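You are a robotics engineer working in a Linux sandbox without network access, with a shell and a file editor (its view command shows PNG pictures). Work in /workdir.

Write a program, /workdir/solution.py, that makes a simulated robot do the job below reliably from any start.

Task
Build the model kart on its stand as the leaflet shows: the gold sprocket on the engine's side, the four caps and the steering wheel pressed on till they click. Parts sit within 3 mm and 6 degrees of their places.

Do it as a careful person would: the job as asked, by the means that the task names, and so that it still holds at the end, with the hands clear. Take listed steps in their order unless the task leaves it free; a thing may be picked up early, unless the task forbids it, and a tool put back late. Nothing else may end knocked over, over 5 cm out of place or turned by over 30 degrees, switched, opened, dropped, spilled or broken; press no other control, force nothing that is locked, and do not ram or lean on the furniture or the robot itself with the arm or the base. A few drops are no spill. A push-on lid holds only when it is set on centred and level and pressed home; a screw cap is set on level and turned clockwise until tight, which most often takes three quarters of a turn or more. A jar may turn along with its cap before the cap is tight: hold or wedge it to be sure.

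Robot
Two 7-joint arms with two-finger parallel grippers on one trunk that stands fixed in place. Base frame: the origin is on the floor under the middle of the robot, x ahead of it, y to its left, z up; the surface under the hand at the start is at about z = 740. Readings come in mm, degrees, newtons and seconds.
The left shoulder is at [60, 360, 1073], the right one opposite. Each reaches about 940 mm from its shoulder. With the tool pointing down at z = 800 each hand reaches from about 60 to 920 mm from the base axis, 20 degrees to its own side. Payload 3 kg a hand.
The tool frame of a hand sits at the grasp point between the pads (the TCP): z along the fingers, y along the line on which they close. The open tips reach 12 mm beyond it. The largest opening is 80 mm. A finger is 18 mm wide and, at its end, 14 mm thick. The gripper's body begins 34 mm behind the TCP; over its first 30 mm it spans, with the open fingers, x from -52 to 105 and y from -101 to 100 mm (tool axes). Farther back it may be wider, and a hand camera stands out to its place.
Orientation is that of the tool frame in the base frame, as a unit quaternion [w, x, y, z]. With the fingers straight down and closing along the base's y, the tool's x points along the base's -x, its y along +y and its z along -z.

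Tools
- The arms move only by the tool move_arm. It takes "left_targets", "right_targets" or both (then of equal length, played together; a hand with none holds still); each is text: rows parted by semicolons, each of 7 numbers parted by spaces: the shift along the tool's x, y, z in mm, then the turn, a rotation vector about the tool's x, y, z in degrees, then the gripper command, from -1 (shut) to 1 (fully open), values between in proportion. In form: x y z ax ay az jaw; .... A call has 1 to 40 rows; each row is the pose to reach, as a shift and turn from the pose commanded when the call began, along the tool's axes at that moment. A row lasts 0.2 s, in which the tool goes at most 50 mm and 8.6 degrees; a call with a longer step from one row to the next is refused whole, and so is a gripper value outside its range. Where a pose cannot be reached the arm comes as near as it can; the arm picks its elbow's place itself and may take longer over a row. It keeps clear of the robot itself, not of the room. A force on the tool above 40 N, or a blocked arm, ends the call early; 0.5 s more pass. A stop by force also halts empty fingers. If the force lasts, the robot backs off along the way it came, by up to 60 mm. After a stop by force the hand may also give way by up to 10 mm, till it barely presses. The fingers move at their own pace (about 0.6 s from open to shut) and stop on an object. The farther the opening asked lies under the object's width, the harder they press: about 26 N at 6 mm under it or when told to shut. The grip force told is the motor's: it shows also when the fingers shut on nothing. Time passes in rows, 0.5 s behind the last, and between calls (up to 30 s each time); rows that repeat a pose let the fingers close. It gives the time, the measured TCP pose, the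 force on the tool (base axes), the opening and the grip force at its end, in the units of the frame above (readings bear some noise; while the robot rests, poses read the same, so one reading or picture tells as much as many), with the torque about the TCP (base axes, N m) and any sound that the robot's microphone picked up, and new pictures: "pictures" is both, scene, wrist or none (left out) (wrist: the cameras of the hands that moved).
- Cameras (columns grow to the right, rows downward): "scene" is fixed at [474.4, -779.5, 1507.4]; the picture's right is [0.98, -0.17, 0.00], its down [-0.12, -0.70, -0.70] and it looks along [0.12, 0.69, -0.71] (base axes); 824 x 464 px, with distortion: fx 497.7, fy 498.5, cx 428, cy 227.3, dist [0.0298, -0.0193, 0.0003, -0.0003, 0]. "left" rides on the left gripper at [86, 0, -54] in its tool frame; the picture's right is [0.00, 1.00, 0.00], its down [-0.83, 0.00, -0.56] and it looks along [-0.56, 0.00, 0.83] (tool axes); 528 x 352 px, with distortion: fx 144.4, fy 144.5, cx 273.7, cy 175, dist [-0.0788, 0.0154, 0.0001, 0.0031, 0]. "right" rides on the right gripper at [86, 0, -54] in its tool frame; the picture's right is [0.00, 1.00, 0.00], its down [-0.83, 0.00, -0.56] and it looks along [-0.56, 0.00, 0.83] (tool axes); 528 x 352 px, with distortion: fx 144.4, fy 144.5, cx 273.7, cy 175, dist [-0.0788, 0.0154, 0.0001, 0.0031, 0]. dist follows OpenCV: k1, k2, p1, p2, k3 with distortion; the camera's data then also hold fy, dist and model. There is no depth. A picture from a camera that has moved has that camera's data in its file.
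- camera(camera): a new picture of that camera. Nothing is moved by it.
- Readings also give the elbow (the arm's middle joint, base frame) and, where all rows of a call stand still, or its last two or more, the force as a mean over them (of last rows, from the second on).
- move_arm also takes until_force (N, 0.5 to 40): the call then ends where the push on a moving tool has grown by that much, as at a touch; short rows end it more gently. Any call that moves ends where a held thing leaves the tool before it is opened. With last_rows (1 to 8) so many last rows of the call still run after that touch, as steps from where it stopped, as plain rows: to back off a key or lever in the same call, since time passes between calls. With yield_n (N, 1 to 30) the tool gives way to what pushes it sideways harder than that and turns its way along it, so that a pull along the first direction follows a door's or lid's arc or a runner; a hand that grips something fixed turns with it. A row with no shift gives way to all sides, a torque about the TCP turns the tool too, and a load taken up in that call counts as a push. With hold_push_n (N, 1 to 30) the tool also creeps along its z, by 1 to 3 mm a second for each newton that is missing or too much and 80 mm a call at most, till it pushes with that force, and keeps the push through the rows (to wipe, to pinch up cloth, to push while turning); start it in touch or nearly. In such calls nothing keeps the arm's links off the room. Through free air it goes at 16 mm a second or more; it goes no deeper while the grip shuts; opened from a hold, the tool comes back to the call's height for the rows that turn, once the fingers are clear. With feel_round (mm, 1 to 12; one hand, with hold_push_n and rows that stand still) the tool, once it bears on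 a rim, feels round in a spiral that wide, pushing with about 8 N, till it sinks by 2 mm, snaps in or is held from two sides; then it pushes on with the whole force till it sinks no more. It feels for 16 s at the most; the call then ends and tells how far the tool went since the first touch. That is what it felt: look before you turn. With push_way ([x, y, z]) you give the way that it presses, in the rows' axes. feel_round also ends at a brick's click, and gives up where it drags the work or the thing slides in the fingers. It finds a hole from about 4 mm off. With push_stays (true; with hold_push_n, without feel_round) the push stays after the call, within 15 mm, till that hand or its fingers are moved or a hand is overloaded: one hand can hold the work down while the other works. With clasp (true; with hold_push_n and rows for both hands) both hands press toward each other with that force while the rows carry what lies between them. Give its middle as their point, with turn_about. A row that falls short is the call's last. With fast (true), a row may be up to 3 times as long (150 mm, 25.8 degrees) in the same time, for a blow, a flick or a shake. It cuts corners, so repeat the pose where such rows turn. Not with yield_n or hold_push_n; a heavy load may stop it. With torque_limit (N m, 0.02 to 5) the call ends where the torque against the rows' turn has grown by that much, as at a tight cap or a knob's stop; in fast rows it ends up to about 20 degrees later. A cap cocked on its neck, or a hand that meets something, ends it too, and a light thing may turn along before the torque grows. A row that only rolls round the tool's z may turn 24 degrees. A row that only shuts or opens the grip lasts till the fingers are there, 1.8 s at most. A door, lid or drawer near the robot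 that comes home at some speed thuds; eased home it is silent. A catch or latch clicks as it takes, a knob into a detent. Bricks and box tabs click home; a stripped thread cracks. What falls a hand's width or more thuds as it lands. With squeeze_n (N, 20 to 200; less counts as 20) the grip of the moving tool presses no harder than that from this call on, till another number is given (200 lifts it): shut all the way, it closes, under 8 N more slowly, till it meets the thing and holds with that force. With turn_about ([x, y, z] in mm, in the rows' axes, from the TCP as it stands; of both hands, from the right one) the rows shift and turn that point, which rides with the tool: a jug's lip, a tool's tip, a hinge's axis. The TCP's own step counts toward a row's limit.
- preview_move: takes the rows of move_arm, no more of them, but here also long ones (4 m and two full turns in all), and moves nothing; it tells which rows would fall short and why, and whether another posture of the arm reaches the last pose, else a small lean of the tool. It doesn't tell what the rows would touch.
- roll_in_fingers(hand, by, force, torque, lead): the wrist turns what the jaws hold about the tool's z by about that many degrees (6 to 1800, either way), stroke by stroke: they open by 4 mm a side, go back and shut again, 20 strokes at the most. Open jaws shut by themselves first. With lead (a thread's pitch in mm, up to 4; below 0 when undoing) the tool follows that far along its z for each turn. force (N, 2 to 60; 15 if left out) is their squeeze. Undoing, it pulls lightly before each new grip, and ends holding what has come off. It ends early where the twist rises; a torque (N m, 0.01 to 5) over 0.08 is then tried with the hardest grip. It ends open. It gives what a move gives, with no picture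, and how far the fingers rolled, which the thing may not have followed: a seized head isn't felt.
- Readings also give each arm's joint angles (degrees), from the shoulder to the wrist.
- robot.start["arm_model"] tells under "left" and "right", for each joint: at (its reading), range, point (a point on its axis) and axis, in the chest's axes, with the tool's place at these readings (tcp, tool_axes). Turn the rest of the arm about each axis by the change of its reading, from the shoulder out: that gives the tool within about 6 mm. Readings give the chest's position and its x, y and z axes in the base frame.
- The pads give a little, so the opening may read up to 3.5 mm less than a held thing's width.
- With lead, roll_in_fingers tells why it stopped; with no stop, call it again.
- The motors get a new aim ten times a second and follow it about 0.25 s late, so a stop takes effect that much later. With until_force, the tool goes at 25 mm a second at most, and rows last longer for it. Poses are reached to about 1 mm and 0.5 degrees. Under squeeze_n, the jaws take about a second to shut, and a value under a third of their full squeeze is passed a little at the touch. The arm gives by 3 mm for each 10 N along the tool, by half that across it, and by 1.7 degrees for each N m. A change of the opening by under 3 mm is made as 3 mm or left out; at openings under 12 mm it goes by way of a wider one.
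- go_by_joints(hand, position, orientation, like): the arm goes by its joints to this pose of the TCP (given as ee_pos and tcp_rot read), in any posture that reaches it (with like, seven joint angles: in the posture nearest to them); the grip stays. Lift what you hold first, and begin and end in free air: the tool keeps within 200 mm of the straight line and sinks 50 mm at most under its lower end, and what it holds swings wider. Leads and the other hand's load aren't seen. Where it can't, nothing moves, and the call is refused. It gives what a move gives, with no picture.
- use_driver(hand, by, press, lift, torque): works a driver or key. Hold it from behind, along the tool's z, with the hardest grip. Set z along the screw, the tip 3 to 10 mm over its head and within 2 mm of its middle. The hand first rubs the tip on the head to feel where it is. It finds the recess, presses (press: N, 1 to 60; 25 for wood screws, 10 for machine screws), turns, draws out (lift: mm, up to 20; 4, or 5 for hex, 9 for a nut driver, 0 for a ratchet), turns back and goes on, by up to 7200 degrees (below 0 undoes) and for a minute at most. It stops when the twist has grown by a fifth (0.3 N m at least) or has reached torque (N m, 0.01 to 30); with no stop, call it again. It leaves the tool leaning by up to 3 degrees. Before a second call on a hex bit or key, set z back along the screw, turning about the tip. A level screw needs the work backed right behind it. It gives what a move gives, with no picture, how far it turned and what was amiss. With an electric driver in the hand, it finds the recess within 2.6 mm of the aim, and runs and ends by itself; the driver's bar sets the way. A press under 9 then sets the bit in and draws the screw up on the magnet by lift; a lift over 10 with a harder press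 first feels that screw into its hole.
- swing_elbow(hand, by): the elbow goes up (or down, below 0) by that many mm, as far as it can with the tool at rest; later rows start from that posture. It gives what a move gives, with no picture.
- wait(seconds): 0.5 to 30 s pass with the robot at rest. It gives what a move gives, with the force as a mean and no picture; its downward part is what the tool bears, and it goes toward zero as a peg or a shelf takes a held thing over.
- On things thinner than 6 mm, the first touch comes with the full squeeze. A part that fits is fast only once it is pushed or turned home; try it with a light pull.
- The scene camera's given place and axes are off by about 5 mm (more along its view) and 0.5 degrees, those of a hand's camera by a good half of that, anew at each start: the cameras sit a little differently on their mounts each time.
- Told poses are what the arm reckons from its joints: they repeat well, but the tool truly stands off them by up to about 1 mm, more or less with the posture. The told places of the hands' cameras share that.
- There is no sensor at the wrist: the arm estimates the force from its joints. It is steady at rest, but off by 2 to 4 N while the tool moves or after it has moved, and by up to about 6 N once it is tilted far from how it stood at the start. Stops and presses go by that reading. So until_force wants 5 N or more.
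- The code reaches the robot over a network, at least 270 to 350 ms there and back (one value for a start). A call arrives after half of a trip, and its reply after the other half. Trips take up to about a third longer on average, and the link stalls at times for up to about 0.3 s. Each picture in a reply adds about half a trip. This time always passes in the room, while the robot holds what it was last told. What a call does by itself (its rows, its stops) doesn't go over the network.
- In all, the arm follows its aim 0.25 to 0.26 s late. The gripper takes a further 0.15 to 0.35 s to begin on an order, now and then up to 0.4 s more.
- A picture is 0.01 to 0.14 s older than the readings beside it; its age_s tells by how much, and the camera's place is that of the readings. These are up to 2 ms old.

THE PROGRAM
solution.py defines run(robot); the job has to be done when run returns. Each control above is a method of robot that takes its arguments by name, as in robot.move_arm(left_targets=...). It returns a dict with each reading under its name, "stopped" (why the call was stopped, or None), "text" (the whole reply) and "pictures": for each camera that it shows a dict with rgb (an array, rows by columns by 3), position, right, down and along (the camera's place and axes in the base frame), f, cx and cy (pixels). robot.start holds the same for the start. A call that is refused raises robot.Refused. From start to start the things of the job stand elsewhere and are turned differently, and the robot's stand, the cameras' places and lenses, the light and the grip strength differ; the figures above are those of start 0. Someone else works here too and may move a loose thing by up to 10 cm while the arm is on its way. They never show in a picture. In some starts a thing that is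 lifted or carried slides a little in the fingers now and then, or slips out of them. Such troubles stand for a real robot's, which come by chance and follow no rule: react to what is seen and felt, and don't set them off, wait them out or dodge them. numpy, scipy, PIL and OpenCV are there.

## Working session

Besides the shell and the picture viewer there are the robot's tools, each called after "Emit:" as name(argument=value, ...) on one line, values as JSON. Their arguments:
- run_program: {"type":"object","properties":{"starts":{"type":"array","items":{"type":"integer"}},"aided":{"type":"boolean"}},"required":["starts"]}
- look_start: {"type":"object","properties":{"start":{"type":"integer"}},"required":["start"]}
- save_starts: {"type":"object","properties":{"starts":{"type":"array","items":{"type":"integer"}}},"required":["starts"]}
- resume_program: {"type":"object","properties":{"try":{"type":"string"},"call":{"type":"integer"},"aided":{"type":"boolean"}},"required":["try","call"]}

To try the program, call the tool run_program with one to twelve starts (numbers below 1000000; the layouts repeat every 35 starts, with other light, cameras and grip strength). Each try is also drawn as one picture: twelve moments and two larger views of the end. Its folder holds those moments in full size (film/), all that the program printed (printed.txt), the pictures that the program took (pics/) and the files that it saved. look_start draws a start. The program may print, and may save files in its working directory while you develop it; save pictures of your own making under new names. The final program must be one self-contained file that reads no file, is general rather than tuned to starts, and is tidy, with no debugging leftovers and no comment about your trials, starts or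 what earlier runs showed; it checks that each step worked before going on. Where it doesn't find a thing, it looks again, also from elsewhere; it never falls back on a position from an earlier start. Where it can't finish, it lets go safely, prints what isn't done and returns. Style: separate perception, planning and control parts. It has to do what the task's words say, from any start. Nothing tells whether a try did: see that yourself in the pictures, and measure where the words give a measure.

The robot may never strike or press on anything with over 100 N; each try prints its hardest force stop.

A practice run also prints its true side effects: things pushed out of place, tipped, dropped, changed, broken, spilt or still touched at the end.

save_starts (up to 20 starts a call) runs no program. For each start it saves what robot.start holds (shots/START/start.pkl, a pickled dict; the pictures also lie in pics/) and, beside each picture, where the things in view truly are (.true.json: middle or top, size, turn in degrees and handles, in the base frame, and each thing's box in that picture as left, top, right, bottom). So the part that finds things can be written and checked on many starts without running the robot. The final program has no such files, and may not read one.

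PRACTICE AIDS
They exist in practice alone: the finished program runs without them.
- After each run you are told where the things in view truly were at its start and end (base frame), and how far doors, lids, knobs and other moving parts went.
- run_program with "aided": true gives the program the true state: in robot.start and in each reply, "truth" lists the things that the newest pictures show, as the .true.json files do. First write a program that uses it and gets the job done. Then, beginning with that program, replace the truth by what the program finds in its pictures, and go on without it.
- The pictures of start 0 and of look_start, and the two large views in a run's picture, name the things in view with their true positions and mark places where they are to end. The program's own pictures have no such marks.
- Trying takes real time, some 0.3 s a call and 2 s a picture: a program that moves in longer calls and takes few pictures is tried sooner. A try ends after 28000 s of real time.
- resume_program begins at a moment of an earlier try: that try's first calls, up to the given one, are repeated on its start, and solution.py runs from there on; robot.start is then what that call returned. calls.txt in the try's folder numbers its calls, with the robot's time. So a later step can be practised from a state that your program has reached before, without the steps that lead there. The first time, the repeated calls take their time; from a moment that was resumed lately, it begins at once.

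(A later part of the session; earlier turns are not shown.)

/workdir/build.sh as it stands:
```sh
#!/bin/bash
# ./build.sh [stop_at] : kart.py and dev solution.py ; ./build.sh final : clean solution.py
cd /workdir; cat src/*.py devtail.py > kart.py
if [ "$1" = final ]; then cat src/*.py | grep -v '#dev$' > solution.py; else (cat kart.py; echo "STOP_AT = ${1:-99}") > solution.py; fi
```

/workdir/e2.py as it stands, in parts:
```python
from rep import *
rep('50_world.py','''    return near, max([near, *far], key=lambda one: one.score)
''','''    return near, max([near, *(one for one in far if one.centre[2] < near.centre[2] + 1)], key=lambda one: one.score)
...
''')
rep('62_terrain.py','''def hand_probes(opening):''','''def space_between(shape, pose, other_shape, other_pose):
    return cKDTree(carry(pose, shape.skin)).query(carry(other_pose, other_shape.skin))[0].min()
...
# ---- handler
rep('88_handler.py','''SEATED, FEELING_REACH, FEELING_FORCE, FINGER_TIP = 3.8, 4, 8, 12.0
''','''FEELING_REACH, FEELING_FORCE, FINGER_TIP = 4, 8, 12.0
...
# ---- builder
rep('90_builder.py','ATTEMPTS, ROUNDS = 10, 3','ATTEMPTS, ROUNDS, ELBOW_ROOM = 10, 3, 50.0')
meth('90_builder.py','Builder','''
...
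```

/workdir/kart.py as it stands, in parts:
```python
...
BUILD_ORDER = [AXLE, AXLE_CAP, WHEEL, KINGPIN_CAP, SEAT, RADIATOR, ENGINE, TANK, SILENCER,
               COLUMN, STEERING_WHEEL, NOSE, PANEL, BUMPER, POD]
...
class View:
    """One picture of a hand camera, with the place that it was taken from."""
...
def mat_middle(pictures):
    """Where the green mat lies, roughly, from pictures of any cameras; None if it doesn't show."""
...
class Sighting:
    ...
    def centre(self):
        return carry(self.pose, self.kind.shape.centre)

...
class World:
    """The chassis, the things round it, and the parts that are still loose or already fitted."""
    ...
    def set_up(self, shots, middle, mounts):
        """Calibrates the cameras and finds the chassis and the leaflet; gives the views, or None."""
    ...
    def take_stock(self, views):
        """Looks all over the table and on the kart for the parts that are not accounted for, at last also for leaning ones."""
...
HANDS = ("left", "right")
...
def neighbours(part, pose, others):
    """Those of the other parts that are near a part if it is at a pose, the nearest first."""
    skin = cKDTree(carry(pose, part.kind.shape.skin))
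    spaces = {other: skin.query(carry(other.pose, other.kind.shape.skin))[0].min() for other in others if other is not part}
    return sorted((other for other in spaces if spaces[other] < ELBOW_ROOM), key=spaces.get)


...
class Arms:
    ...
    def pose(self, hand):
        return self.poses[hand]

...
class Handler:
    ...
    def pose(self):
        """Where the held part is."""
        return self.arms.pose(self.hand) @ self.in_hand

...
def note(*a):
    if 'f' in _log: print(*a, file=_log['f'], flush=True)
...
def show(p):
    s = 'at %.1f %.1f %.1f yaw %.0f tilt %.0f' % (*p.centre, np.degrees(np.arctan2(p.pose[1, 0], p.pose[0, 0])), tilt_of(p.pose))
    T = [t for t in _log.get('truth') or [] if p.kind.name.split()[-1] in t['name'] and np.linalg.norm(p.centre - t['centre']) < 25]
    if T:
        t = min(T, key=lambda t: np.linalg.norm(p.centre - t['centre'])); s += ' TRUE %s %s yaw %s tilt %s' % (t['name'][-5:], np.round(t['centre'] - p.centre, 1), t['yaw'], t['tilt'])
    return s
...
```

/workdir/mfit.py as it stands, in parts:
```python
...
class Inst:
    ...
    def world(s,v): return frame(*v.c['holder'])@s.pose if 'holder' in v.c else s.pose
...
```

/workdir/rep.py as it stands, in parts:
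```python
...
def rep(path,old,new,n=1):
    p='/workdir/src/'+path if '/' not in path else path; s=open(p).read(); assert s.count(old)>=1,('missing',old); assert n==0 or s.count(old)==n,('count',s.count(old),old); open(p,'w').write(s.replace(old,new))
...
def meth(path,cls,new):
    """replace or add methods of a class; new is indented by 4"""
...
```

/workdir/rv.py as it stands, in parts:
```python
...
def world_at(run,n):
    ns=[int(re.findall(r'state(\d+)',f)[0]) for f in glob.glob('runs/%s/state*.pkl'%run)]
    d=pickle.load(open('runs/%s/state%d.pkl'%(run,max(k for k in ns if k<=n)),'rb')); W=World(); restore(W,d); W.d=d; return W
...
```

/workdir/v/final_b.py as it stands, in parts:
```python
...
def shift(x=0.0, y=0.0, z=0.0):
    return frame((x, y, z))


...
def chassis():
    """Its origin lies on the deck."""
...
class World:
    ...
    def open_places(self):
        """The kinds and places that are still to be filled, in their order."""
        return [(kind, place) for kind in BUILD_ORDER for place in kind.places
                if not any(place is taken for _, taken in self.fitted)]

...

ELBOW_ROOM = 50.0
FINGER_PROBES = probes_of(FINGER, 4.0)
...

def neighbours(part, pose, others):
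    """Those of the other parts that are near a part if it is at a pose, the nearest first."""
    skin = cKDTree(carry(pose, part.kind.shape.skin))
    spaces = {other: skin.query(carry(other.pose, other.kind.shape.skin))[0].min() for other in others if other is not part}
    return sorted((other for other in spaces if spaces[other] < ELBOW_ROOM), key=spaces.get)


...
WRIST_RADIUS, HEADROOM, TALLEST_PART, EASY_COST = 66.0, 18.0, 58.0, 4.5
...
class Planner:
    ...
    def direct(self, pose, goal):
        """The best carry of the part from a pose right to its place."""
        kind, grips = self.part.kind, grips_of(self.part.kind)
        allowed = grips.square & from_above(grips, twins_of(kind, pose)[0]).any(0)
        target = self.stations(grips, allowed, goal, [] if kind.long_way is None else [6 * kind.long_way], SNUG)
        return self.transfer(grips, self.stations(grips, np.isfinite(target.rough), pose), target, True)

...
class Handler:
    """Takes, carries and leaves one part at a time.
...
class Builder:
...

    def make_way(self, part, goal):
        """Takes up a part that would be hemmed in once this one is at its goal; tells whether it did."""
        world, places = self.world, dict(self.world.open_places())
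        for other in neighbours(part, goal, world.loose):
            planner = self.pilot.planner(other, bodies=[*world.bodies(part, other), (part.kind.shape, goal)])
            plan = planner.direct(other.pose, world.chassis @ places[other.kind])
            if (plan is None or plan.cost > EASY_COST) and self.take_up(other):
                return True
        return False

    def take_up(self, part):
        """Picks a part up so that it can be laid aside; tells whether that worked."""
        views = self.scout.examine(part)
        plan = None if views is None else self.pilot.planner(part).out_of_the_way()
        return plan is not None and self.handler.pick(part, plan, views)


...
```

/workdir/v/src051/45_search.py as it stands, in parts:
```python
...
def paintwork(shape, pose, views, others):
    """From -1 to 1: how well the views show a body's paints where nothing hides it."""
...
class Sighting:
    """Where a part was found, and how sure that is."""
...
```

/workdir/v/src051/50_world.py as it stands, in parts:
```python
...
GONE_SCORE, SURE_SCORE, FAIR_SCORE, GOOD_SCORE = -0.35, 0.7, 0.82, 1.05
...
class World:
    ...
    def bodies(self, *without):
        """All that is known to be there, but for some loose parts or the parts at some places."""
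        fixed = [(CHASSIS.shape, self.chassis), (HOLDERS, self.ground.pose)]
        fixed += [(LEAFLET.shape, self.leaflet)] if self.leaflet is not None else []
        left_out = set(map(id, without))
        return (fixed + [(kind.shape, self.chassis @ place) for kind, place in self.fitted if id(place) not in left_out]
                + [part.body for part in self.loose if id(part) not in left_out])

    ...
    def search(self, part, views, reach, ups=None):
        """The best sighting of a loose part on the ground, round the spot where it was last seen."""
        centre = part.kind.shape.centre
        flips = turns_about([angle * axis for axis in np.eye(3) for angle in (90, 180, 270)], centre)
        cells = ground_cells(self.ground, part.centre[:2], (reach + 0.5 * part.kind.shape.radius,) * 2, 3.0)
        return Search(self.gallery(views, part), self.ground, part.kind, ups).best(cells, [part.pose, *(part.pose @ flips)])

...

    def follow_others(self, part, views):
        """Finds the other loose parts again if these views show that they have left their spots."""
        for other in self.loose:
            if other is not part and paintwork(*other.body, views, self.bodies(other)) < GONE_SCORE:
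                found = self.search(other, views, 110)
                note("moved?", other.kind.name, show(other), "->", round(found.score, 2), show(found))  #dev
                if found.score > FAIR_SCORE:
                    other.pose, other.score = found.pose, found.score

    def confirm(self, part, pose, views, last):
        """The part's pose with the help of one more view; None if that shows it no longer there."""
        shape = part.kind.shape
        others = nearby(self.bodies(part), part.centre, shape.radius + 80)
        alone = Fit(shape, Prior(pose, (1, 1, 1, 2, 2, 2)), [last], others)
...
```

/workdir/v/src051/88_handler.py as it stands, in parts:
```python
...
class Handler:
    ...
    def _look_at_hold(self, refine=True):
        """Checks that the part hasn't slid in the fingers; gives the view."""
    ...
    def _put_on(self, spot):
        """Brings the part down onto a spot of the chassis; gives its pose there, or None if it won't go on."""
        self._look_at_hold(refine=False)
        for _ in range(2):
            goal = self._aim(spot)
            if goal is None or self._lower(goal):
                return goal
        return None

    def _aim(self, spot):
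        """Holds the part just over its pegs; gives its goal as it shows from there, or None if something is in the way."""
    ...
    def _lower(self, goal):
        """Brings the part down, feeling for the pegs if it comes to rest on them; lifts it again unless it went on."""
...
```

```bash
cd /workdir; export OMP_NUM_THREADS=1 OPENBLAS_NUM_THREADS=1; grep -h "moved?" runs/04[4-8]_*/log.txt | cut -c1-210; python - <<'E'
from rep import *
meth('50_world.py','World','''
    def follow_others(self, part, views):
        """Finds the other loose parts again if these views show that they have left their spots; gives those that have."""
        moved = []
        for other in self.loose:
            if other is not part and paintwork(*other.body, views, self.bodies(other)) < GONE_SCORE:
                found = self.search(other, views, 110)
                note("moved?", len(views), other.kind.name, show(other), "->", round(found.score, 2), show(found))  #dev
                if found.score > FAIR_SCORE:
                    other.pose, other.score = found.pose, found.score
                    moved.append(other)
        return moved
''')
rep('88_handler.py','''        self._look_at_hold(refine=False)
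        for _ in range(2):
            goal = self._aim(spot)
            if goal is None or self._lower(goal):
                return goal
        return None
''','''        if self._newcomers(self.world.chassis @ spot):
            return None
        for _ in range(2):
            goal = self._aim(spot)
            if goal is None or self._lower(goal):
                return goal
        return None

    def _newcomers(self, goal):
        """Looks down from above the held part's goal; gives the loose parts that have been moved near to it."""
        view, held = self._look_at_hold(refine=False), Sighting(self.kind, self.pose, 0)
        self.world.loose.append(held)
        moved = self.world.follow_others(held, [view])
        self.world.loose.remove(held)
        return neighbours(held, goal, moved)
''')
E
sed -n '/^class Sighting/,/^def /p' src/45_search.py; cat gone.py | head -30; cat ih.py | head -30
```

```text
moved? kingpin cap at 710.8 -222.5 755.6 yaw 89 tilt 0 -> 0.12 at 709.4 -223.1 755.2 yaw 68 tilt 0
moved? side pod at 555.2 18.7 761.0 yaw -90 tilt 0 TRUE e pod [ 0.8 -0.7  0. ] yaw -90.0 tilt 0 -> 0.1 at 671.9 -115.3 761.3 yaw 106 tilt 51
moved? nose cone at 665.6 -418.2 751.6 yaw -70 tilt 36 TRUE  cone [-0.6  0.2  0.4] yaw -71.0 tilt 33 -> -0.29 at 696.1 -399.7 759.8 yaw 60 tilt 3
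moved? side pod at 555.5 117.8 761.1 yaw -90 tilt 0 TRUE e pod [ 0.5  0.2 -0.1] yaw -90.0 tilt 0 -> -0.43 at 626.3 -17.7 800.6 yaw -178 tilt 89
moved? silencer at 659.2 325.3 766.7 yaw 0 tilt 0 TRUE encer [-0.2  0.7 -0.7] yaw 0.0 tilt 0 -> -0.04 at 741.6 391.8 767.1 yaw -164 tilt 0
moved? side pod at 555.8 117.5 762.0 yaw -90 tilt 0 TRUE e pod [ 0.2  0.5 -1. ] yaw -90.0 tilt 0 -> -0.29 at 550.9 131.1 762.3 yaw 89 tilt 0 TRUE e pod [  5.1 -13.1  -1.3] yaw -90.0 tilt 0
moved? side pod at 556.0 -58.5 761.8 yaw -90 tilt 0 TRUE e pod [-0.   0.5 -0.8] yaw -90.0 tilt 0 -> -0.63 at 451.3 -149.6 790.6 yaw 11 tilt 86
moved? kingpin cap at 610.7 -220.8 755.4 yaw 56 tilt 0 TRUE n cap [0.3 0.8 0.6] yaw 150.0 tilt 0 -> 0.01 at 606.3 -237.4 754.7 yaw 127 tilt 88 TRUE n cap [ 4.7 17.4  1.3] yaw 150.0 tilt 0
moved? silencer at 527.8 414.1 755.4 yaw -86 tilt 0 TRUE encer [-0.8  0.9  0.6] yaw -86.0 tilt 0 -> -0.07 at 586.1 317.9 765.7 yaw -150 tilt 180
moved? side pod at 455.8 -108.6 760.6 yaw -90 tilt 0 TRUE e pod [0.2 0.6 0.4] yaw -90.0 tilt 0 -> 0.15 at 553.7 -108.6 760.8 yaw -153 tilt 0
moved? radiator at 787.3 388.1 752.4 yaw 173 tilt 90 TRUE iator [-0.3 -2.1  0.6] yaw 173.0 tilt 90 -> 0.34 at 787.1 388.1 752.8 yaw 172 tilt 90 TRUE iator [-0.1 -2.1  0.2] yaw 173.0 tilt 90
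moved? kingpin cap at 672.3 -222.0 755.0 yaw 61 tilt 0 -> -0.46 at 669.2 -221.5 755.3 yaw -33 tilt 0
moved? side pod at 506.0 17.9 760.2 yaw -90 tilt 0 TRUE e pod [-0.   0.1  0.8] yaw -90.0 tilt 0 -> -0.39 at 582.4 -121.8 799.7 yaw -13 tilt 90
moved? engine at 642.4 257.6 774.5 yaw 92 tilt 0 -> 1.13 at 692.1 228.2 774.5 yaw 93 tilt 0 TRUE ngine [ 0.9  0.8 -2.5] yaw 94.0 tilt 0
moved? side pod at 505.0 68.2 760.5 yaw -90 tilt 0 TRUE e pod [ 1.  -0.2  0.5] yaw -90.0 tilt 0 -> -0.2 at 495.4 -59.6 800.0 yaw 29 tilt 90
moved? silencer at 666.7 416.4 755.8 yaw 127 tilt 0 TRUE encer [-0.7  0.6  0.2] yaw 126.0 tilt 0 -> 0.4 at 776.5 401.9 764.9 yaw 170 tilt 163
moved? engine at 771.9 148.4 774.6 yaw 85 tilt 0 TRUE ngine [ 0.1  0.6 -2.6] yaw 86.0 tilt 0 -> -0.33 at 697.3 198.7 776.7 yaw -67 tilt 6
moved? nose cone at 540.3 -564.6 750.7 yaw -96 tilt 36 TRUE  cone [-0.3  0.6  1.3] yaw -96.0 tilt 32 -> -0.28 at 547.3 -575.3 751.4 yaw 58 tilt 0 TRUE  cone [-7.3 11.3  0.6] yaw -96.0 tilt 32
moved? side pod at 405.2 118.0 761.2 yaw -90 tilt 0 TRUE e pod [ 0.8  0.  -0.2] yaw -90.0 tilt 0 -> -0.37 at 352.1 46.8 751.7 yaw -93 tilt 0
moved? side pod at 405.2 118.0 761.2 yaw -90 tilt 0 TRUE e pod [ 0.8  0.  -0.2] yaw -90.0 tilt 0 -> 0.08 at 494.7 -5.7 762.8 yaw 30 tilt 102
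moved? side pod at 405.2 118.0 761.2 yaw -90 tilt 0 TRUE e pod [ 0.8  0.  -0.2] yaw -90.0 tilt 0 -> -0.26 at 389.7 -1.3 800.9 yaw -152 tilt 90
moved? side pod at 455.8 -7.9 760.7 yaw -90 tilt 0 TRUE e pod [ 0.2 -0.1  0.3] yaw -90.0 tilt 0 -> 0.21 at 589.5 -8.8 760.9 yaw -29 tilt 0
moved? kingpin cap at 764.4 -173.5 755.4 yaw -113 tilt 0 TRUE n cap [-0.4 -0.5  0.6] yaw -9.0 tilt 0 -> 0.19 at 761.8 -172.9 754.4 yaw -104 tilt 1 TRUE n cap [ 2.2 -1.1  1.6] yaw -9.0 tilt 0
moved? side pod at 511.6 82.2 751.0 yaw 91 tilt 0 TRUE e pod [ 0.4 -0.2 -0. ] yaw 91.0 tilt 0 -> -0.43 at 492.5 -23.5 790.2 yaw 50 tilt 90
moved? kingpin cap at 559.8 -50.2 755.5 yaw 33 tilt 0 -> 0.04 at 633.3 -80.1 757.8 yaw -65 tilt 138
moved? side pod at 456.1 117.8 760.6 yaw -90 tilt 0 TRUE e pod [-0.1  0.2  0.4] yaw -90.0 tilt 0 -> -0.43 at 456.3 110.2 760.9 yaw 28 tilt 0 TRUE e pod [-0.3  7.8  0.1] yaw -90.0 tilt 0
moved? side pod at 456.1 117.8 760.6 yaw -90 tilt 0 TRUE e pod [-0.1  0.2  0.4] yaw -90.0 tilt 0 -> -0.25 at 528.0 -21.2 800.0 yaw -13 tilt 90
moved? side pod at 555.0 118.2 761.4 yaw -90 tilt 0 TRUE e pod [ 1.  -0.2 -0.4] yaw -90.0 tilt 0 -> 0.07 at 661.4 4.8 762.0 yaw 146 tilt 51
moved? side pod at 555.3 -58.0 761.7 yaw -90 tilt 0 TRUE e pod [ 0.7  0.  -0.7] yaw -90.0 tilt 0 -> -0.34 at 554.8 -57.1 762.0 yaw -90 tilt 0 TRUE e pod [ 1.2 -0.9 -1. ] yaw -90.0 tilt 0
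moved? side pod at 555.0 118.2 761.4 yaw -90 tilt 0 TRUE e pod [ 1.  -0.2 -0.4] yaw -90.0 tilt 0 -> -0.49 at 663.3 -1.4 801.1 yaw -30 tilt 90
moved? side pod at 455.4 -7.9 760.3 yaw -90 tilt 0 TRUE e pod [ 0.6 -0.1  0.7] yaw -90.0 tilt 0 -> 0.16 at 576.0 -1.6 760.6 yaw -30 tilt 0
moved? side pod at 455.4 -7.9 760.3 yaw -90 tilt 0 TRUE e pod [ 0.6 -0.1  0.7] yaw -90.0 tilt 0 -> 0.2 at 535.1 34.7 759.5 yaw 98 tilt 4
moved? side pod at 605.3 -32.0 761.1 yaw -90 tilt 0 TRUE e pod [ 0.7 -0.  -0.1] yaw -90.0 tilt 0 -> 0.04 at 678.5 -114.8 760.7 yaw 89 tilt 7
moved? side pod at 606.3 -32.0 760.8 yaw -90 tilt 0 -> 1.02 at 641.2 36.0 761.1 yaw -96 tilt 0 TRUE e pod [-1.2 -6.  -0.1] yaw -95.0 tilt 0
moved? silencer at 626.6 315.9 756.3 yaw 66 tilt 0 TRUE encer [-0.6  0.1 -0.3] yaw 66.0 tilt 0 -> -0.19 at 621.6 366.0 754.8 yaw 26 tilt 1
moved? silencer at 626.6 315.9 756.3 yaw 66 tilt 0 TRUE encer [-0.6  0.1 -0.3] yaw 66.0 tilt 0 -> 0.08 at 516.2 227.2 756.1 yaw 30 tilt 0
moved? side pod at 606.1 -208.1 760.7 yaw -90 tilt 0 TRUE e pod [-0.1  0.1  0.3] yaw -90.0 tilt 0 -> 0.24 at 696.2 -182.0 761.2 yaw -50 tilt 0
moved? side pod at 605.2 -157.7 760.9 yaw -90 tilt 0 TRUE e pod [ 0.8 -0.3  0.1] yaw -90.0 tilt 0 -> -0.18 at 726.6 -153.6 800.4 yaw 5 tilt 84
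moved? number panel at 493.2 -242.0 775.5 yaw 177 tilt 0 TRUE panel [-0.2  0.   1.5] yaw 177.0 tilt 0 -> -0.15 at 486.7 -264.5 755.1 yaw 84 tilt 125
moved? silencer at 431.3 441.3 765.8 yaw -150 tilt 0 -> 0.88 at 445.0 382.1 765.4 yaw -156 tilt 0 TRUE encer [-1.  -1.1  0.6] yaw -156.0 tilt 0
moved? engine at 703.4 302.0 774.5 yaw -119 tilt 0 TRUE ngine [ 0.6 -1.  -2.5] yaw -118.0 tilt 0 -> 0.03 at 571.9 342.9 779.7 yaw 25 tilt 5
moved? number panel at 662.5 -291.8 775.6 yaw -15 tilt 0 TRUE panel [ 0.5 -0.2  1.4] yaw -16.0 tilt 0 -> -0.4 at 661.9 -292.6 776.5 yaw -16 tilt 0 TRUE panel [1.1 0.6 0.5] yaw -16.0 tilt 0
moved? silencer at 553.2 302.3 765.3 yaw -87 tilt 0 TRUE encer [-0.2  0.7  0.7] yaw -87.0 tilt 0 -> 0.48 at 633.9 202.0 766.0 yaw -179 tilt 0
moved? side pod at 504.9 -8.0 760.1 yaw -90 tilt 0 TRUE e pod [ 1.1 -0.   0.9] yaw -90.0 tilt 0 -> 0.03 at 394.9 52.2 748.8 yaw 167 tilt 1
class Sighting:
    """Where a part was found, and how sure that is."""

    def __init__(self, kind, pose, score):
        self.kind, self.pose, self.score = kind, pose, score
        self.seen_from = None

    @property
    def body(self):
        return self.kind.shape, self.pose

    @property
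    def centre(self):
        return carry(self.pose, self.kind.shape.centre)

    @property
    def upright(self):
        return tilt_of(self.kind.nearest_twin(self.pose, np.eye(4))) < 12

    def is_at(self, goal):
        """Whether the part shows well enough, and sits at the goal."""
        distance, angle = self.kind.gap(self.pose, goal)
        return self.score > self.kind.plain and distance < 3.2 and angle < 7


class Search:
    """Looks for one kind of part on the ground, within some distance of a point."""

    def __init__(self, gallery, ground, kind, ups=None):
        """ups: the directions of the part that may point up, if it isn't taken to lie on one of its sides."""
        self.gallery, self.ground, self.kind, self.looks = gallery, ground, kind, looks_of(kind)
        self.rests = self.looks.rests if ups is None else self.looks.laid(ups)
        self.random = np.random.default_rng(0)

    def best(self, cells, hints=()):
        """The best sighting over ground cells; hints are poses to be tried in any case."""
        poses = np.array([*self._seeds(cells), *hints])
        if len(poses) == 0:
            return None
        poses, scores = self._refined(poses)
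        upright = (poses[:, None] @ self.kind.symmetries[:2])[..., 2, 2].max(1) > 0.9
        rivals = [*hints[:1], *distinct(self.kind, poses[upright], scores[upright], 2, 5, 20),
                  *distinct(self.kind, poses[~upright], scores[~upright], 3, 5, 20)]
        found = max(map(self.settled, rivals), key=lambda sighting: sighting.score)
        if self.kind.holes:
            views = [self.gallery.views[number] for number in self.gallery.nearest(found.centre[None], 4)[0]]
            found.pose = max(found.pose, found.pose @ self.kind.lookalike, key=lambda pose: hollowness(self.kind, pose, views))
        return found

    def _seeds(self, cells):
        gallery, looks, shape = self.gallery, self.looks, self.kind.shape
        numbers = gallery.nearest(cells + 15 * UP, 3)
        yaws = turns_about(np.outer(np.linspace(0, 360, max(12, round(0.45 * shape.radius)), endpoint=False), UP))
        poses, scores, ups = np.zeros((0, 4, 4)), np.zeros(0), np.zeros((0, 3))
        for rest in self.rests:
            if len(ups) and (ups @ (rest @ self.kind.symmetries)[:, 2, :3].T).max() > 0.98:
                continue
            ups = np.vstack([ups, rest[2, :3]])
            anchor, paint = looks.anchor(*rest[2, :3])
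            rest = shift(z=self.kind.raised * (rest[2, 2] == 1)) @ rest
            spot = carry(rest, anchor)
            votes = gallery.votes_at(cells + spot[2] * UP, numbers, paint)
            around = ndimage.uniform_filter(votes.clip(0).reshape(len(np.unique(cells[:, 1])), -1), 25)
            rows = np.argsort(around.ravel() - votes)[:1500]
            rows = rows[votes[rows] > -0.2]
            placed = np.tile(yaws @ shift(-spot[0], -spot[1]) @ rest, (len(rows), 1, 1, 1)).astype(np.float32)
            placed[..., :3, 3] += cells[rows, None]
            placed, views = placed.reshape(-1, 4, 4), np.repeat(numbers[rows, :2], len(yaws), axis=0)
            poses, scores = np.concatenate([poses, placed]), np.r_[scores, gallery.likeness(looks, placed, views, 18)]
            rows = np.argsort(-scores)[:3000]
            poses, scores = poses[rows], scores[rows]
        scores = gallery.likeness(looks, poses, gallery.nearest(carry(poses, shape.centre), 5)) + 0.1 * (poses[:, 2, 2] > 0.9)
        return np.vstack([distinct(self.kind, poses, scores, *choice) for choice in ((15, 50, 180), (30, 8, 30))])

    def _oddness(self, poses):
        """How much poses speak against themselves by sinking into the ground, floating or leaning."""
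        gaps = self.ground.clearance(carry(poses, self.looks.hull)).min(1)
        leans = np.degrees(np.arccos(np.clip(poses[:, 2, :3] @ self.looks.rests[:, 2, :3].T, -1, 1)))
        leans = np.minimum(leans, 30) / 30 + 1.5 * (np.arange(leans.shape[1]) > 0)
        return 0.03 * np.maximum(-gaps - 1, 0) + 0.01 * np.clip(gaps - 1 - self.kind.raised, 0, 12) + 0.05 * leans.min(1)

    def _refined(self, poses):
        gallery, looks, shape = self.gallery, self.looks, self.kind.shape
        for size, count in ((1, 40), (0.8, 40), (0.7, 30), (0.5, 20), (0.4, 20), (0.3, 14), (0.2, 14), (0.15, 14)):
            centres = carry(poses, shape.centre)
            steps = self.random.normal(size=(len(poses), 20, 6)) * size * (self.random.random((len(poses), 20, 6)) < 0.5)
            steps[:, 0] = 0
            turns = np.einsum("nij,nkj->nki", poses[:, :3, :3], steps[..., 3:] * self._swings())
            tried = turns_about(turns.reshape(-1, 3), np.repeat(centres, 20, axis=0), 3.5 * steps[..., :3].reshape(-1, 3))
            tried = tried @ np.repeat(poses, 20, axis=0)
            scores = gallery.likeness(looks, tried, np.repeat(gallery.nearest(centres, 5), 20, axis=0))
            scores = (scores - self._oddness(tried)).reshape(-1, 20)
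            order = np.argsort(-scores.max(1) - 0.1 * (poses[:, 2, 2] > 0.9))[:count]
            poses, scores = tried.reshape(-1, 20, 4, 4)[order, scores.argmax(1)[order]], scores.max(1)[order]
        return poses, scores

    def _swings(self):
        """How far to try turning about each of the shape's axes: less where its ends would swing wide."""
        half = (self.kind.shape.high - self.kind.shape.low) / 2
        return np.minimum(16, 330 / np.sqrt((half ** 2).sum() - half ** 2))

    def settled(self, pose):
        """Fits the edges, with the part resting flat on the ground if that does about as well as leaning."""
        gallery, shape = self.gallery, self.kind.shape
        numbers = gallery.nearest(carry(pose, shape.centre)[None], 5)
        views = [gallery.views[number] for number in numbers[0]]
        others = nearby(gallery.known, carry(pose, shape.centre), shape.radius + 80)
        fits = [Fit(shape, Prior(pose, (3, 3, 3, 8, 8, 8)), views, others)]
        resting = self._resting(fits[0].pose)
        if resting is not None:
            fits.append(Fit(shape, Prior(resting, (3, 3, 0.4, 0.1, 0.1, 8)), views, others, (2, 1.5)))
        fit = fits[-1] if fits[-1].agreement > 0.9 * fits[0].agreement else fits[0]
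        likeness = gallery.likeness(self.looks, fit.pose[None], numbers)[0]
        unseen = 1 - gallery.shown(carry(fit.pose, np.linspace(shape.low, shape.high, 11)[1:-1])).any(1).mean()
        doubts = 0.8 * unseen + self._oddness(fit.pose[None])[0]
        return Sighting(self.kind, fit.pose, 0.7 * likeness + fit.agreement + 0.4 * shading(shape, fit.pose, views) - doubts)

    def _resting(self, pose):
        """The pose laid flat on its nearest side, if it lies nearly so and wholly on one level."""
        ups = self.looks.rests[:, 2, :3] @ pose[:3, :3].T
        up, centre = ups[np.argmax(ups[:, 2] + 0.01 * (np.arange(len(ups)) == 0))], carry(pose, self.kind.shape.centre)
        pose = shift(*centre) @ levelled(up) @ shift(*-centre) @ pose
        corners = carry(pose, self.kind.shape.corners)
        gap = (corners[:, 2] - self.ground.height(corners)).min()
        if up[2] < np.cos(np.radians(12)):
            return None
        return shift(z=-gap) @ pose if abs(gap) < 3 else pose


def nearby(bodies, point, distance):
from rv import *
import sys,time,collections
R=np.random.default_rng(0); there=collections.defaultdict(list); gone=collections.defaultdict(list); T=[]
for run in sys.argv[1:]:
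    P,L=pics_of(run)
    for n in [int(k) for k in re.findall(r'checkpoint (\d+)',L)][:-3]:
        W=world_at(run,n); ks=[k for k in P if k>n][:2]
        vs=[view_at(run,W,k,80.0) for k in ks]; mid=np.mean([v.tool[:3,3] for v in vs],0)
        for p in W.loose:
            d=np.linalg.norm((p.centre-mid)[:2])
            if d>260: continue
            t=time.time(); others=nearby(W.bodies(p),p.centre,p.kind.shape.radius+120); s=paintwork(*p.body,vs,others); T.append(time.time()-t)
            there[p.kind.name].append(s)
            if s<-0.1: print(run,ks,p.kind.name,round(s,2),round(d),show(p))
            a=R.uniform(0,7); q=shift(70*np.cos(a),70*np.sin(a))@p.pose
            gone[p.kind.name].append(paintwork(p.kind.shape,q,vs,others))
for k in there: print('%-16s'%k,len(there[k]),'there',np.percentile(there[k],[0,3,10,50,90]).round(2),'gone',np.percentile(gone[k],[10,30,50,70,90]).round(2))
print(np.mean(T))
from rv import *
def untell(s):
    v=np.array(s.strip('[]').replace('|','').split(),float); return frame(v[:3])@turn(*v[3:])
def events(run):
    out=[]; k=g=n=None; i=0
    for l in open('runs/%s/log.txt'%run):
        if l.startswith('   #'): n=int(l.split()[0][1:])
        m=re.match(r'plan ([a-z ]*) \(',l)
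        if m: k=KIND[m[1]]; g=inverse(untell(re.findall(r"'(\[[^']*\])'",l)[1])); i=0
        if l.startswith('hand over'): g=None
        if l.startswith('in hand') and g is not None:
            t=re.findall(r' at (\S+) (\S+) (\S+) yaw.*TRUE \S* *\S* *\[(.*?)\]',l)
            out.append((n,k,g,i,np.array(t[0][:3],float)+np.array(t[0][3].split(),float) if t else None)); i+=1
    return out
RUNS=[d[5:] for d in sorted(glob.glob('runs/019*')+glob.glob('runs/020*'))]
```

```bash
cd /workdir; export OMP_NUM_THREADS=1 OPENBLAS_NUM_THREADS=1; ./build.sh; cat > offline.py <<'E'
# world from the survey pictures of a final-build run
from rv import *
def load(run):
    T=[float(l.split()[1]) for l in open('runs/%s/calls.txt'%run) if 'camera' in l]
    F=[g for g in sorted(glob.glob('runs/%s/pics/*.json'%run),key=lambda g:int(g.split('/')[-1].split('_')[0])) if '/000_' not in g]
    def pic(f):
        c=json.load(open(f)); c['rgb']=cv2.imread(f[:-4]+'png')[...,::-1].copy(); return f.split('_')[-1][:-5],c
    P=[pic(f) for f in F]
    shots={h:[(c,80.0) for g,c in P[:32] if g==h] for h in HANDS}
    middle=mat_middle([pic(f)[1] for f in glob.glob('runs/%s/pics/000_*.json'%run)])
    W=World(); M=world_at('048_start274',66).cameras
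    views=W.set_up(shots,middle,{h:M[h].in_tool for h in HANDS}); W.take_stock(views)
    return W,T,P
E
cat > t9.py <<'E'
from offline import *
W,T,P=load('052_start289')
K={k.name:k for k in BUILD_ORDER}
for name,n in (('rear axle',1),('axle cap',2),('front wheel',2)):
    W.loose=[p for p in W.loose if p.kind.name!=name]
    W.fitted+=[(K[name],pl) for pl in K[name].places[:n if name!='front wheel' else 1]]
pod=[p for p in W.loose if p.kind.name=='side pod' and p.centre[1]<-150][0]; p0=pod.pose.copy()
for t,(h,c) in zip(T,P):
    if 320<t<395:
        v=View(W.cameras[h],c,40.0 if t>380 or 335<t<350 else 80.); pod.pose=p0.copy()
        s=paintwork(*pod.body,[v],W.bodies(pod)); f=W.search(pod,[v],110) if s<-0.2 else None
        print(round(t),round(s,2),f and (round(f.score,2),show(f)))
E
python t9.py
```

```text
324 -0.94 (1.8, 'at 458.4 -216.9 760.4 yaw -76 tilt 0')
326 -0.95 (1.72, 'at 458.2 -217.1 760.3 yaw -76 tilt 0')
331 -0.92 (-0.45, 'at 459.6 -228.4 761.3 yaw -60 tilt 51')
339 -0.97 (0.93, 'at 461.2 -221.2 763.6 yaw -76 tilt 0')
342 -0.89 (1.7, 'at 458.3 -217.1 760.3 yaw -76 tilt 0')
345 -0.62 (1.78, 'at 458.0 -216.8 760.1 yaw -76 tilt 0')
356 -0.59 (1.68, 'at 458.4 -217.2 760.2 yaw -76 tilt 0')
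363 0.0 None
365 0.0 None
375 0.0 None
382 -0.57 (-0.0, 'at 509.2 -160.2 760.4 yaw 121 tilt 0')
391 -0.98 (1.72, 'at 458.4 -216.7 760.4 yaw -76 tilt 0')
393 -0.98 (1.61, 'at 458.5 -216.3 760.2 yaw -76 tilt 0')
```

```bash
cd /workdir; sed -n 1,235p src/66_planner.py
```

```text
# ======================================================================================
# Planning: carrying a part from where it lies to where it belongs
# ======================================================================================

WRIST_RADIUS, HEADROOM, TALLEST_PART, EASY_COST = 66.0, 18.0, 58.0, 4.5
ROOMY, SNUG = (14, 8, 22, 5, 30), (7, 4, 11, 16)
MEETING_POINT, HAND_OVER_COST = (520, 0, 980), 4.0


class Stop:
    """One end of a carry: the hand, its pose and opening, and the part's pose."""

    def __init__(self, hand, tool, opening, pose):
        self.hand, self.tool, self.opening, self.pose = hand, tool, opening, pose

    @classmethod
    def among(cls, hand, stations, rows, costs):
        """The cheapest of some stations."""
        row = rows[np.argmin(costs)]
        return cls(hand, stations.tools[row], stations.openings[row], stations.poses[row])


class Carry:
    """Taking a part at one stop and leaving it at another.

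    final: that is its place on the kart. onward: the carry of the other hand, which takes it over there.
    """

    def __init__(self, pick, put, width, cost=0.0, final=False, onward=None):
        self.pick, self.put, self.width = pick, put, width
        self.cost, self.final, self.onward = cost, final, onward


def cheapest(carries):
    return min((one for one in carries if one is not None), key=lambda one: one.cost, default=None)


class Planner:
    """Plans for the world as it is, with one loose part taken to be free to move."""

    def __init__(self, world, kinematics, part=None, shunned=(), bodies=None):
        """shunned: tool poses that have not worked. bodies: what is taken to be in the way, if not all the rest."""
        self.world, self.kinematics, self.part, self.shunned = world, kinematics, part, shunned
        self.bodies = bodies or world.bodies(part)
        self.room = self._room(self.bodies)

    def _room(self, bodies):
        return Terrain(self.world.ground, bodies, self.world.ground.pose[:2, 3], (500, 760), 4.0, (12,))

    def free_space(self):
        """For each cell of the room, how far it is from things and from the kart as it will be."""
        room = self._room(self.bodies + [(kind.shape, self.world.chassis @ place) for kind, place in self.world.open_places()])
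        return ndimage.distance_transform_edt(room.layers[0] < self.world.ground.mat + 5.5).ravel() * room.step

    def stations(self, grips, allowed, pose, leeway=(), spares=ROOMY):
        shape = grips.kind.shape
        half, ground = round(130 + 0.5 * shape.radius), self.world.ground.under(carry(pose, shape.corners))
        bare = Terrain(ground, self.bodies, carry(pose, shape.centre), (half, half))
        return Stations(grips, allowed, pose, bare, leeway, spares, self.kinematics.values())

    def effort(self, hand, tools):
        """How awkward tool poses are for an arm; infinite where it can't get there."""
        arm, costs = self.kinematics[hand], np.full(len(tools), np.inf)
        rows = np.flatnonzero(arm.may_reach(tools))
        if len(rows):
            joints, awkward = arm.solve(tools[rows])
            wrists = arm.wrists(joints)
            clear = wrists[:, 2] - WRIST_RADIUS > self.room.layers[0].ravel()[self.room.cells(wrists)]
            across = np.maximum(0, -SIDE[hand] * tools[rows, 1, 3] - 100) / 250
            costs[rows] = np.where(clear, 1.5 * awkward + across, np.inf)
        return costs

    def aversion(self, tools):
        """What it costs that tool poses are like the shunned ones."""
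        costs = np.zeros(len(tools))
        for tool in self.shunned if len(tools) else ():
            apart = inverse(tool) @ tools
            costs += 2 * np.exp(-(apart[:, :3, 3] ** 2).sum(1) / 8 ** 2 - (rotvec(apart) ** 2).sum(1) / 25 ** 2)
        return costs

    def _costs(self, hand, stations, numbers):
        """The usable rows of these grips with their costs for an arm, which also has to lift its hand there."""
        rows, costs = stations.checked(numbers)
        costs = costs + self.effort(hand, stations.tools[rows])
        rows, costs = rows[np.isfinite(costs)], costs[np.isfinite(costs)]
        return rows, costs + self.aversion(stations.tools[rows]) + 0.3 * self.effort(hand, shift(z=60) @ stations.tools[rows])

    def transfer(self, grips, source, target, final):
        """The best carry between two sets of stations, or None."""
        rough = grips.costs + source.rough + target.rough
        order, best = np.argsort(rough)[:min(np.isfinite(rough).sum(), 3000)], None
        size = 200 // min(24, len(grips.kind.symmetries)) + 10
        for first in range(0, len(order), size):
            numbers = order[first:first + size]
            if best is not None and best.cost < rough[numbers[0]] + 0.6:
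                break
            for hand in HANDS:
                ends = [(stations, *self._costs(hand, stations, numbers)) for stations in (source, target)]
                total = grips.costs + sum(stations.by_grip(rows, costs) for stations, rows, costs in ends)
                grip = np.argmin(total)
                if np.isfinite(total[grip]):
                    stops = [Stop.among(hand, stations, rows, np.where(stations.grips[rows] == grip, costs, np.inf))
                             for stations, rows, costs in ends]
                    best = cheapest([best, Carry(*stops, grips.widths[grip], total[grip], final)])
        return best

    def direct(self, pose, goal):
        """The best carry of the part from a pose right to its place."""
        kind, grips = self.part.kind, grips_of(self.part.kind)
        allowed = grips.square & from_above(grips, twins_of(kind, pose)[0]).any(0)
        target = self.stations(grips, allowed, goal, [] if kind.long_way is None else [6 * kind.long_way], SNUG)
        return self.transfer(grips, self.stations(grips, np.isfinite(target.rough), pose), target, True)

    def release(self, hand, hold, pose, leeway=()):
        """The stop at which a hand can leave what it holds at a pose, or None."""
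        stations = self.stations(hold, True, pose, leeway, SNUG)
        rows, costs = self._costs(hand, stations, [0])
        return Stop.among(hand, stations, rows, costs) if np.isfinite(costs).any() else None

    def free_poses(self, kind, rest, count):
        """Poses for a part in a given rest on free spots of the mat, roomy ones near the chassis first."""
        ground = self.world.ground
        cells = ground_cells(ground, ground.pose[:2, 3], BOARD_HALF[::-1], 15)
        yaws = turns_about(np.outer(np.arange(0, 360, 30), UP)) @ shift(*-carry(rest, kind.shape.centre)[:2]) @ rest
        poses = np.tile(yaws, (len(cells), 1, 1, 1))
        poses[..., :3, 3] += cells[:, None]
        poses = poses.reshape(-1, 4, 4)
        points = carry(poses, thinned(looks_of(kind).hull, 10))
        space = self.free_space[self.room.cells(points)].min(1)
        scores = np.minimum(space, 40) - 0.05 * np.linalg.norm(poses[:, :3, 3] - ground.pose[:3, 3] + [80, 0, 0], axis=1)
        usable = (space > 0) & (ground.beyond_edge(points).max(1) < -12)
        return distinct(kind, poses[usable], scores[usable], count, 60, 50)

    def set_down(self, grips, source, rest, then=None, leeway=()):
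        """The best carry to a free spot, or None. then: plans the carry that has to follow from there."""
        found = []
        for number, pose in enumerate(self.free_poses(grips.kind, rest, 12)):
            target = self.stations(grips, np.isfinite(source.rough), pose, leeway)
            if len(found) == 3 or (number > 2 and len(target.grips) == 0):
                break
            first = self.transfer(grips, source, target, False)
            second = then(pose) if first is not None and then is not None else None
            if first is not None and (then is None or second is not None):
                first.cost += 0 if second is None else second.cost
                found.append(first)
        return cheapest(found)

    def next_carry(self, goal):
        """The next carry that brings the part nearer to its place, or None."""
        kind, pose = self.part.kind, self.part.pose
        best = self.direct(pose, goal)
        if best is not None and best.cost < EASY_COST:
            return best
        grips = grips_of(kind)
        source = self.stations(grips, True, pose)
        detour = self.set_upright(grips, source, goal)
        if kind.long_way is not None and not self.part.upright and (detour is None or detour.cost > 2 * EASY_COST):
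            detour = cheapest([detour, self.hand_over(grips, source)])
        if best is not None and (detour is None or best.cost < detour.cost + 1):
            return best
        return detour or self.turn_over(grips, source) or self.tumble(grips, source)

    def out_of_the_way(self, pinched=False):
        """A carry that brings the part to any free spot, or None. pinched: by any grip that the way it lies allows."""
        kind, pose = self.part.kind, self.part.pose
        grips = Grips(kind, pose) if pinched else grips_of(kind)
        source = self.stations(grips, True, pose)
        return self.set_down(grips, source, looks_of(kind).rests[0]) or self.turn_over(grips, source)

    def set_upright(self, grips, source, goal):
        """As set_down, onto the part's foot; if need be it is left leaning, to rock onto it."""
        looks, then = looks_of(grips.kind), functools.partial(self.direct, goal=goal)
        best = self.set_down(grips, source, looks.rests[0], then)
        if best is None or best.cost > EASY_COST + 2:
            angle = min(25, 0.5 * looks.steadiness(looks.rests[0]))
            best = cheapest([best, self.set_down(grips, source, looks.rests[0], then, angle * np.eye(3)[:2])])
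        return best

    def ways_down(self, hand, hold):
        """Stops at which a hand can leave what it holds on the mat: on its foot first, at last just as it is held."""
        shape, rests = hold.kind.shape, looks_of(hold.kind).rests
        as_held = [turn(y=lean) @ DOWN @ inverse(hold.tools[0]) for lean in (0, -30, 30)]
        for rest in [*rests, *(on_level(shape, pose) for pose in as_held)]:
            if from_above(hold, twins_of(hold.kind, rest)[0]).any():
                stops = filter(None, (self.release(hand, hold, pose) for pose in self.free_poses(hold.kind, rest, 16)))
                yield from sorted(itertools.islice(stops, 6), key=lambda stop: self.effort(hand, stop.tool[None])[0])[:2]

    def hand_over(self, grips, source):
        """The best carry of a long part to where the other hand can take it so as to stand it on its foot, or None."""
        kind, found = grips.kind, []
        uprights = self.free_poses(kind, looks_of(kind).rests[0], 3)
        takes = grips.costs + np.min([self.stations(grips, grips.square, pose).rough for pose in uprights], axis=0)
        spots, leans = (grips.tools[:, :3, 3] - kind.shape.centre) @ kind.long_way, -grips.tools[:, :3, 2] @ kind.long_way
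        for end, hand in itertools.product((1, -1), HANDS):
            firsts, seconds = (np.argsort(np.where((side * spots > 20) & (side * leans > 0.4), costs, np.inf))[:30]
                               for side, costs in ((end, grips.costs + source.rough), (-end, takes)))
            rows, costs = self._costs(hand, source, firsts)
            gives = grips.costs + source.by_grip(rows, costs)
            pairs = sorted(itertools.product(firsts, seconds), key=lambda pair: gives[pair[0]] + takes[pair[1]])
            pairs = (pair for pair in pairs[:150] if np.isfinite(gives[pair[0]] + takes[pair[1]]) and hands_fit(grips, *pair))
            for first, second in itertools.islice(pairs, 4):
                put, taken, cost = self.meeting(grips, hand, first, second, end * kind.long_way)
                pick = Stop.among(hand, source, rows, np.where(source.grips[rows] == first, costs, np.inf))
                found += [Carry(pick, put, grips.widths[first], HAND_OVER_COST + gives[first] + takes[second] + cost,
                                onward=Carry(taken, None, grips.widths[second]))] * int(np.isfinite(cost))
        return cheapest(found)

    def meeting(self, grips, hand, first, second, toward):
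        """The stops in the air for two grips, the first by the given hand at the given end of the part; their cost.

        Each hand comes from its own side, and none points upward, which would bring its wrist down to the table.
        """
        other, = set(HANDS) - {hand}
        laid = turn(x=-90 * SIDE[hand]) @ levelled(toward) @ shift(*-grips.kind.shape.centre)
        ways = np.array(list(itertools.product((0, 45, -45, 75, -75), range(0, 360, 15))))
        poses = shift(*MEETING_POINT) @ np.array([turn(z=yaw) @ turn(y=roll) for yaw, roll in ways]) @ laid
        givers, takers = poses @ grips.tools[first], poses @ grips.tools[second]
        costs = np.abs(ways[:, 0]) / 90 + self.aversion(givers)
        for arm, tools in ((hand, givers), (other, takers)):
            costs += np.where((tools[:, 2, 2] < 0.1) & (SIDE[arm] * tools[:, 1, 2] < -0.35), 1 + tools[:, 2, 2], np.inf)
        rows = np.flatnonzero(np.isfinite(costs))
        for arm, tools in ((hand, givers), (other, takers), (other, takers @ shift(z=-60))):
            costs[rows] += self.effort(arm, tools[rows])
        best = np.argmin(costs)
        return (Stop(hand, givers[best], grips.widths[first] + HANDING_SPARE, poses[best]),
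                Stop(other, takers[best], grips.widths[second] + HANDING_SPARE, poses[best]), 0.5 * costs[best])

    def turn_over(self, grips, source):
        """As set_down, for a part that can't be stood on its foot from where it is.

        It goes to a spot from where it can, lying as it does; or else onto another of its sides.
        """
        kind, looks = grips.kind, looks_of(grips.kind)
        alike = np.array([(rest @ kind.symmetries)[:, 2, :3].dot(self.part.pose[2, :3]).max() for rest in looks.rests])
```

```bash
cd /workdir; export OMP_NUM_THREADS=1 OPENBLAS_NUM_THREADS=1; python - <<'E'
from rep import *
rep('62_terrain.py','ELBOW_ROOM = 50.0','ELBOW_ROOM, NEAR_MISS = 50.0, 6.0')
rep('62_terrain.py','def neighbours(part, pose, others):','def neighbours(part, pose, others, within=ELBOW_ROOM):')
rep('62_terrain.py','if spaces[other] < ELBOW_ROOM), key=spaces.get)\n','''if spaces[other] < within), key=spaces.get)


def would_meet(part, goal, other):
    """Whether a part would meet another on its way down to a goal."""
    return any(neighbours(part, shift(z=height) @ goal, [other], NEAR_MISS) for height in (0, 15, 30))
''')
meth('90_builder.py','Builder','''
    def make_way(self, part, goal):
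        """Takes up a part that lies in this one's way or would be hemmed in by it at its goal; tells whether it did."""
        world, places = self.world, dict(self.world.open_places())
        for other in neighbours(part, goal, world.loose):
            planner = self.pilot.planner(other, bodies=[*world.bodies(part, other), (part.kind.shape, goal)])
            plan = None if would_meet(part, goal, other) else planner.direct(other.pose, world.chassis @ places[other.kind])
            note("make way?", other.kind.name, plan and round(plan.cost, 1), would_meet(part, goal, other))  #dev
            if (plan is None or plan.cost > EASY_COST) and self.take_up(other):
                return True
        return False
''')
E
./build.sh; cat > t9.py <<'E'
from offline import *
W,T,P=load('052_start289')
K={k.name:k for k in BUILD_ORDER}
pod=[p for p in W.loose if p.kind.name=='side pod' and p.centre[1]<-150][0]
h,c=[p for t,p in zip(T,P) if 323<t<325][0]
f=W.search(pod,[View(W.cameras[h],c,80.)],110); pod.pose=f.pose
for k,pl in W.open_places():
    part=[p for p in W.loose if p.kind is k and p is not pod][0]
    if would_meet(part,W.chassis@pl,pod): print('meets',k.name,(W.chassis@pl)[:3,3].round())
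# how often does it fire on the layouts as they start?
n=0
for d in sorted(glob.glob('runs/04[5-8]_*')):
    W=world_at(d[5:],66); n+=1
    for k,pl in W.open_places():
        part=Sighting(k,np.eye(4),0)
        for o in neighbours(part,W.chassis@pl,W.loose):
            if would_meet(part,W.chassis@pl,o): print(d,k.name,'meets',o.kind.name,o.centre.round())
print(n)
E
python t9.py
```

```text
meets front wheel [ 498. -196.  770.]
runs/046_start251 nose cone meets fuel tank [ 665. -171.  765.]
runs/047_start264 rear axle meets seat [876. -31. 778.]
runs/048_start269 front wheel meets kingpin cap [ 777. -117.  756.]
36
```

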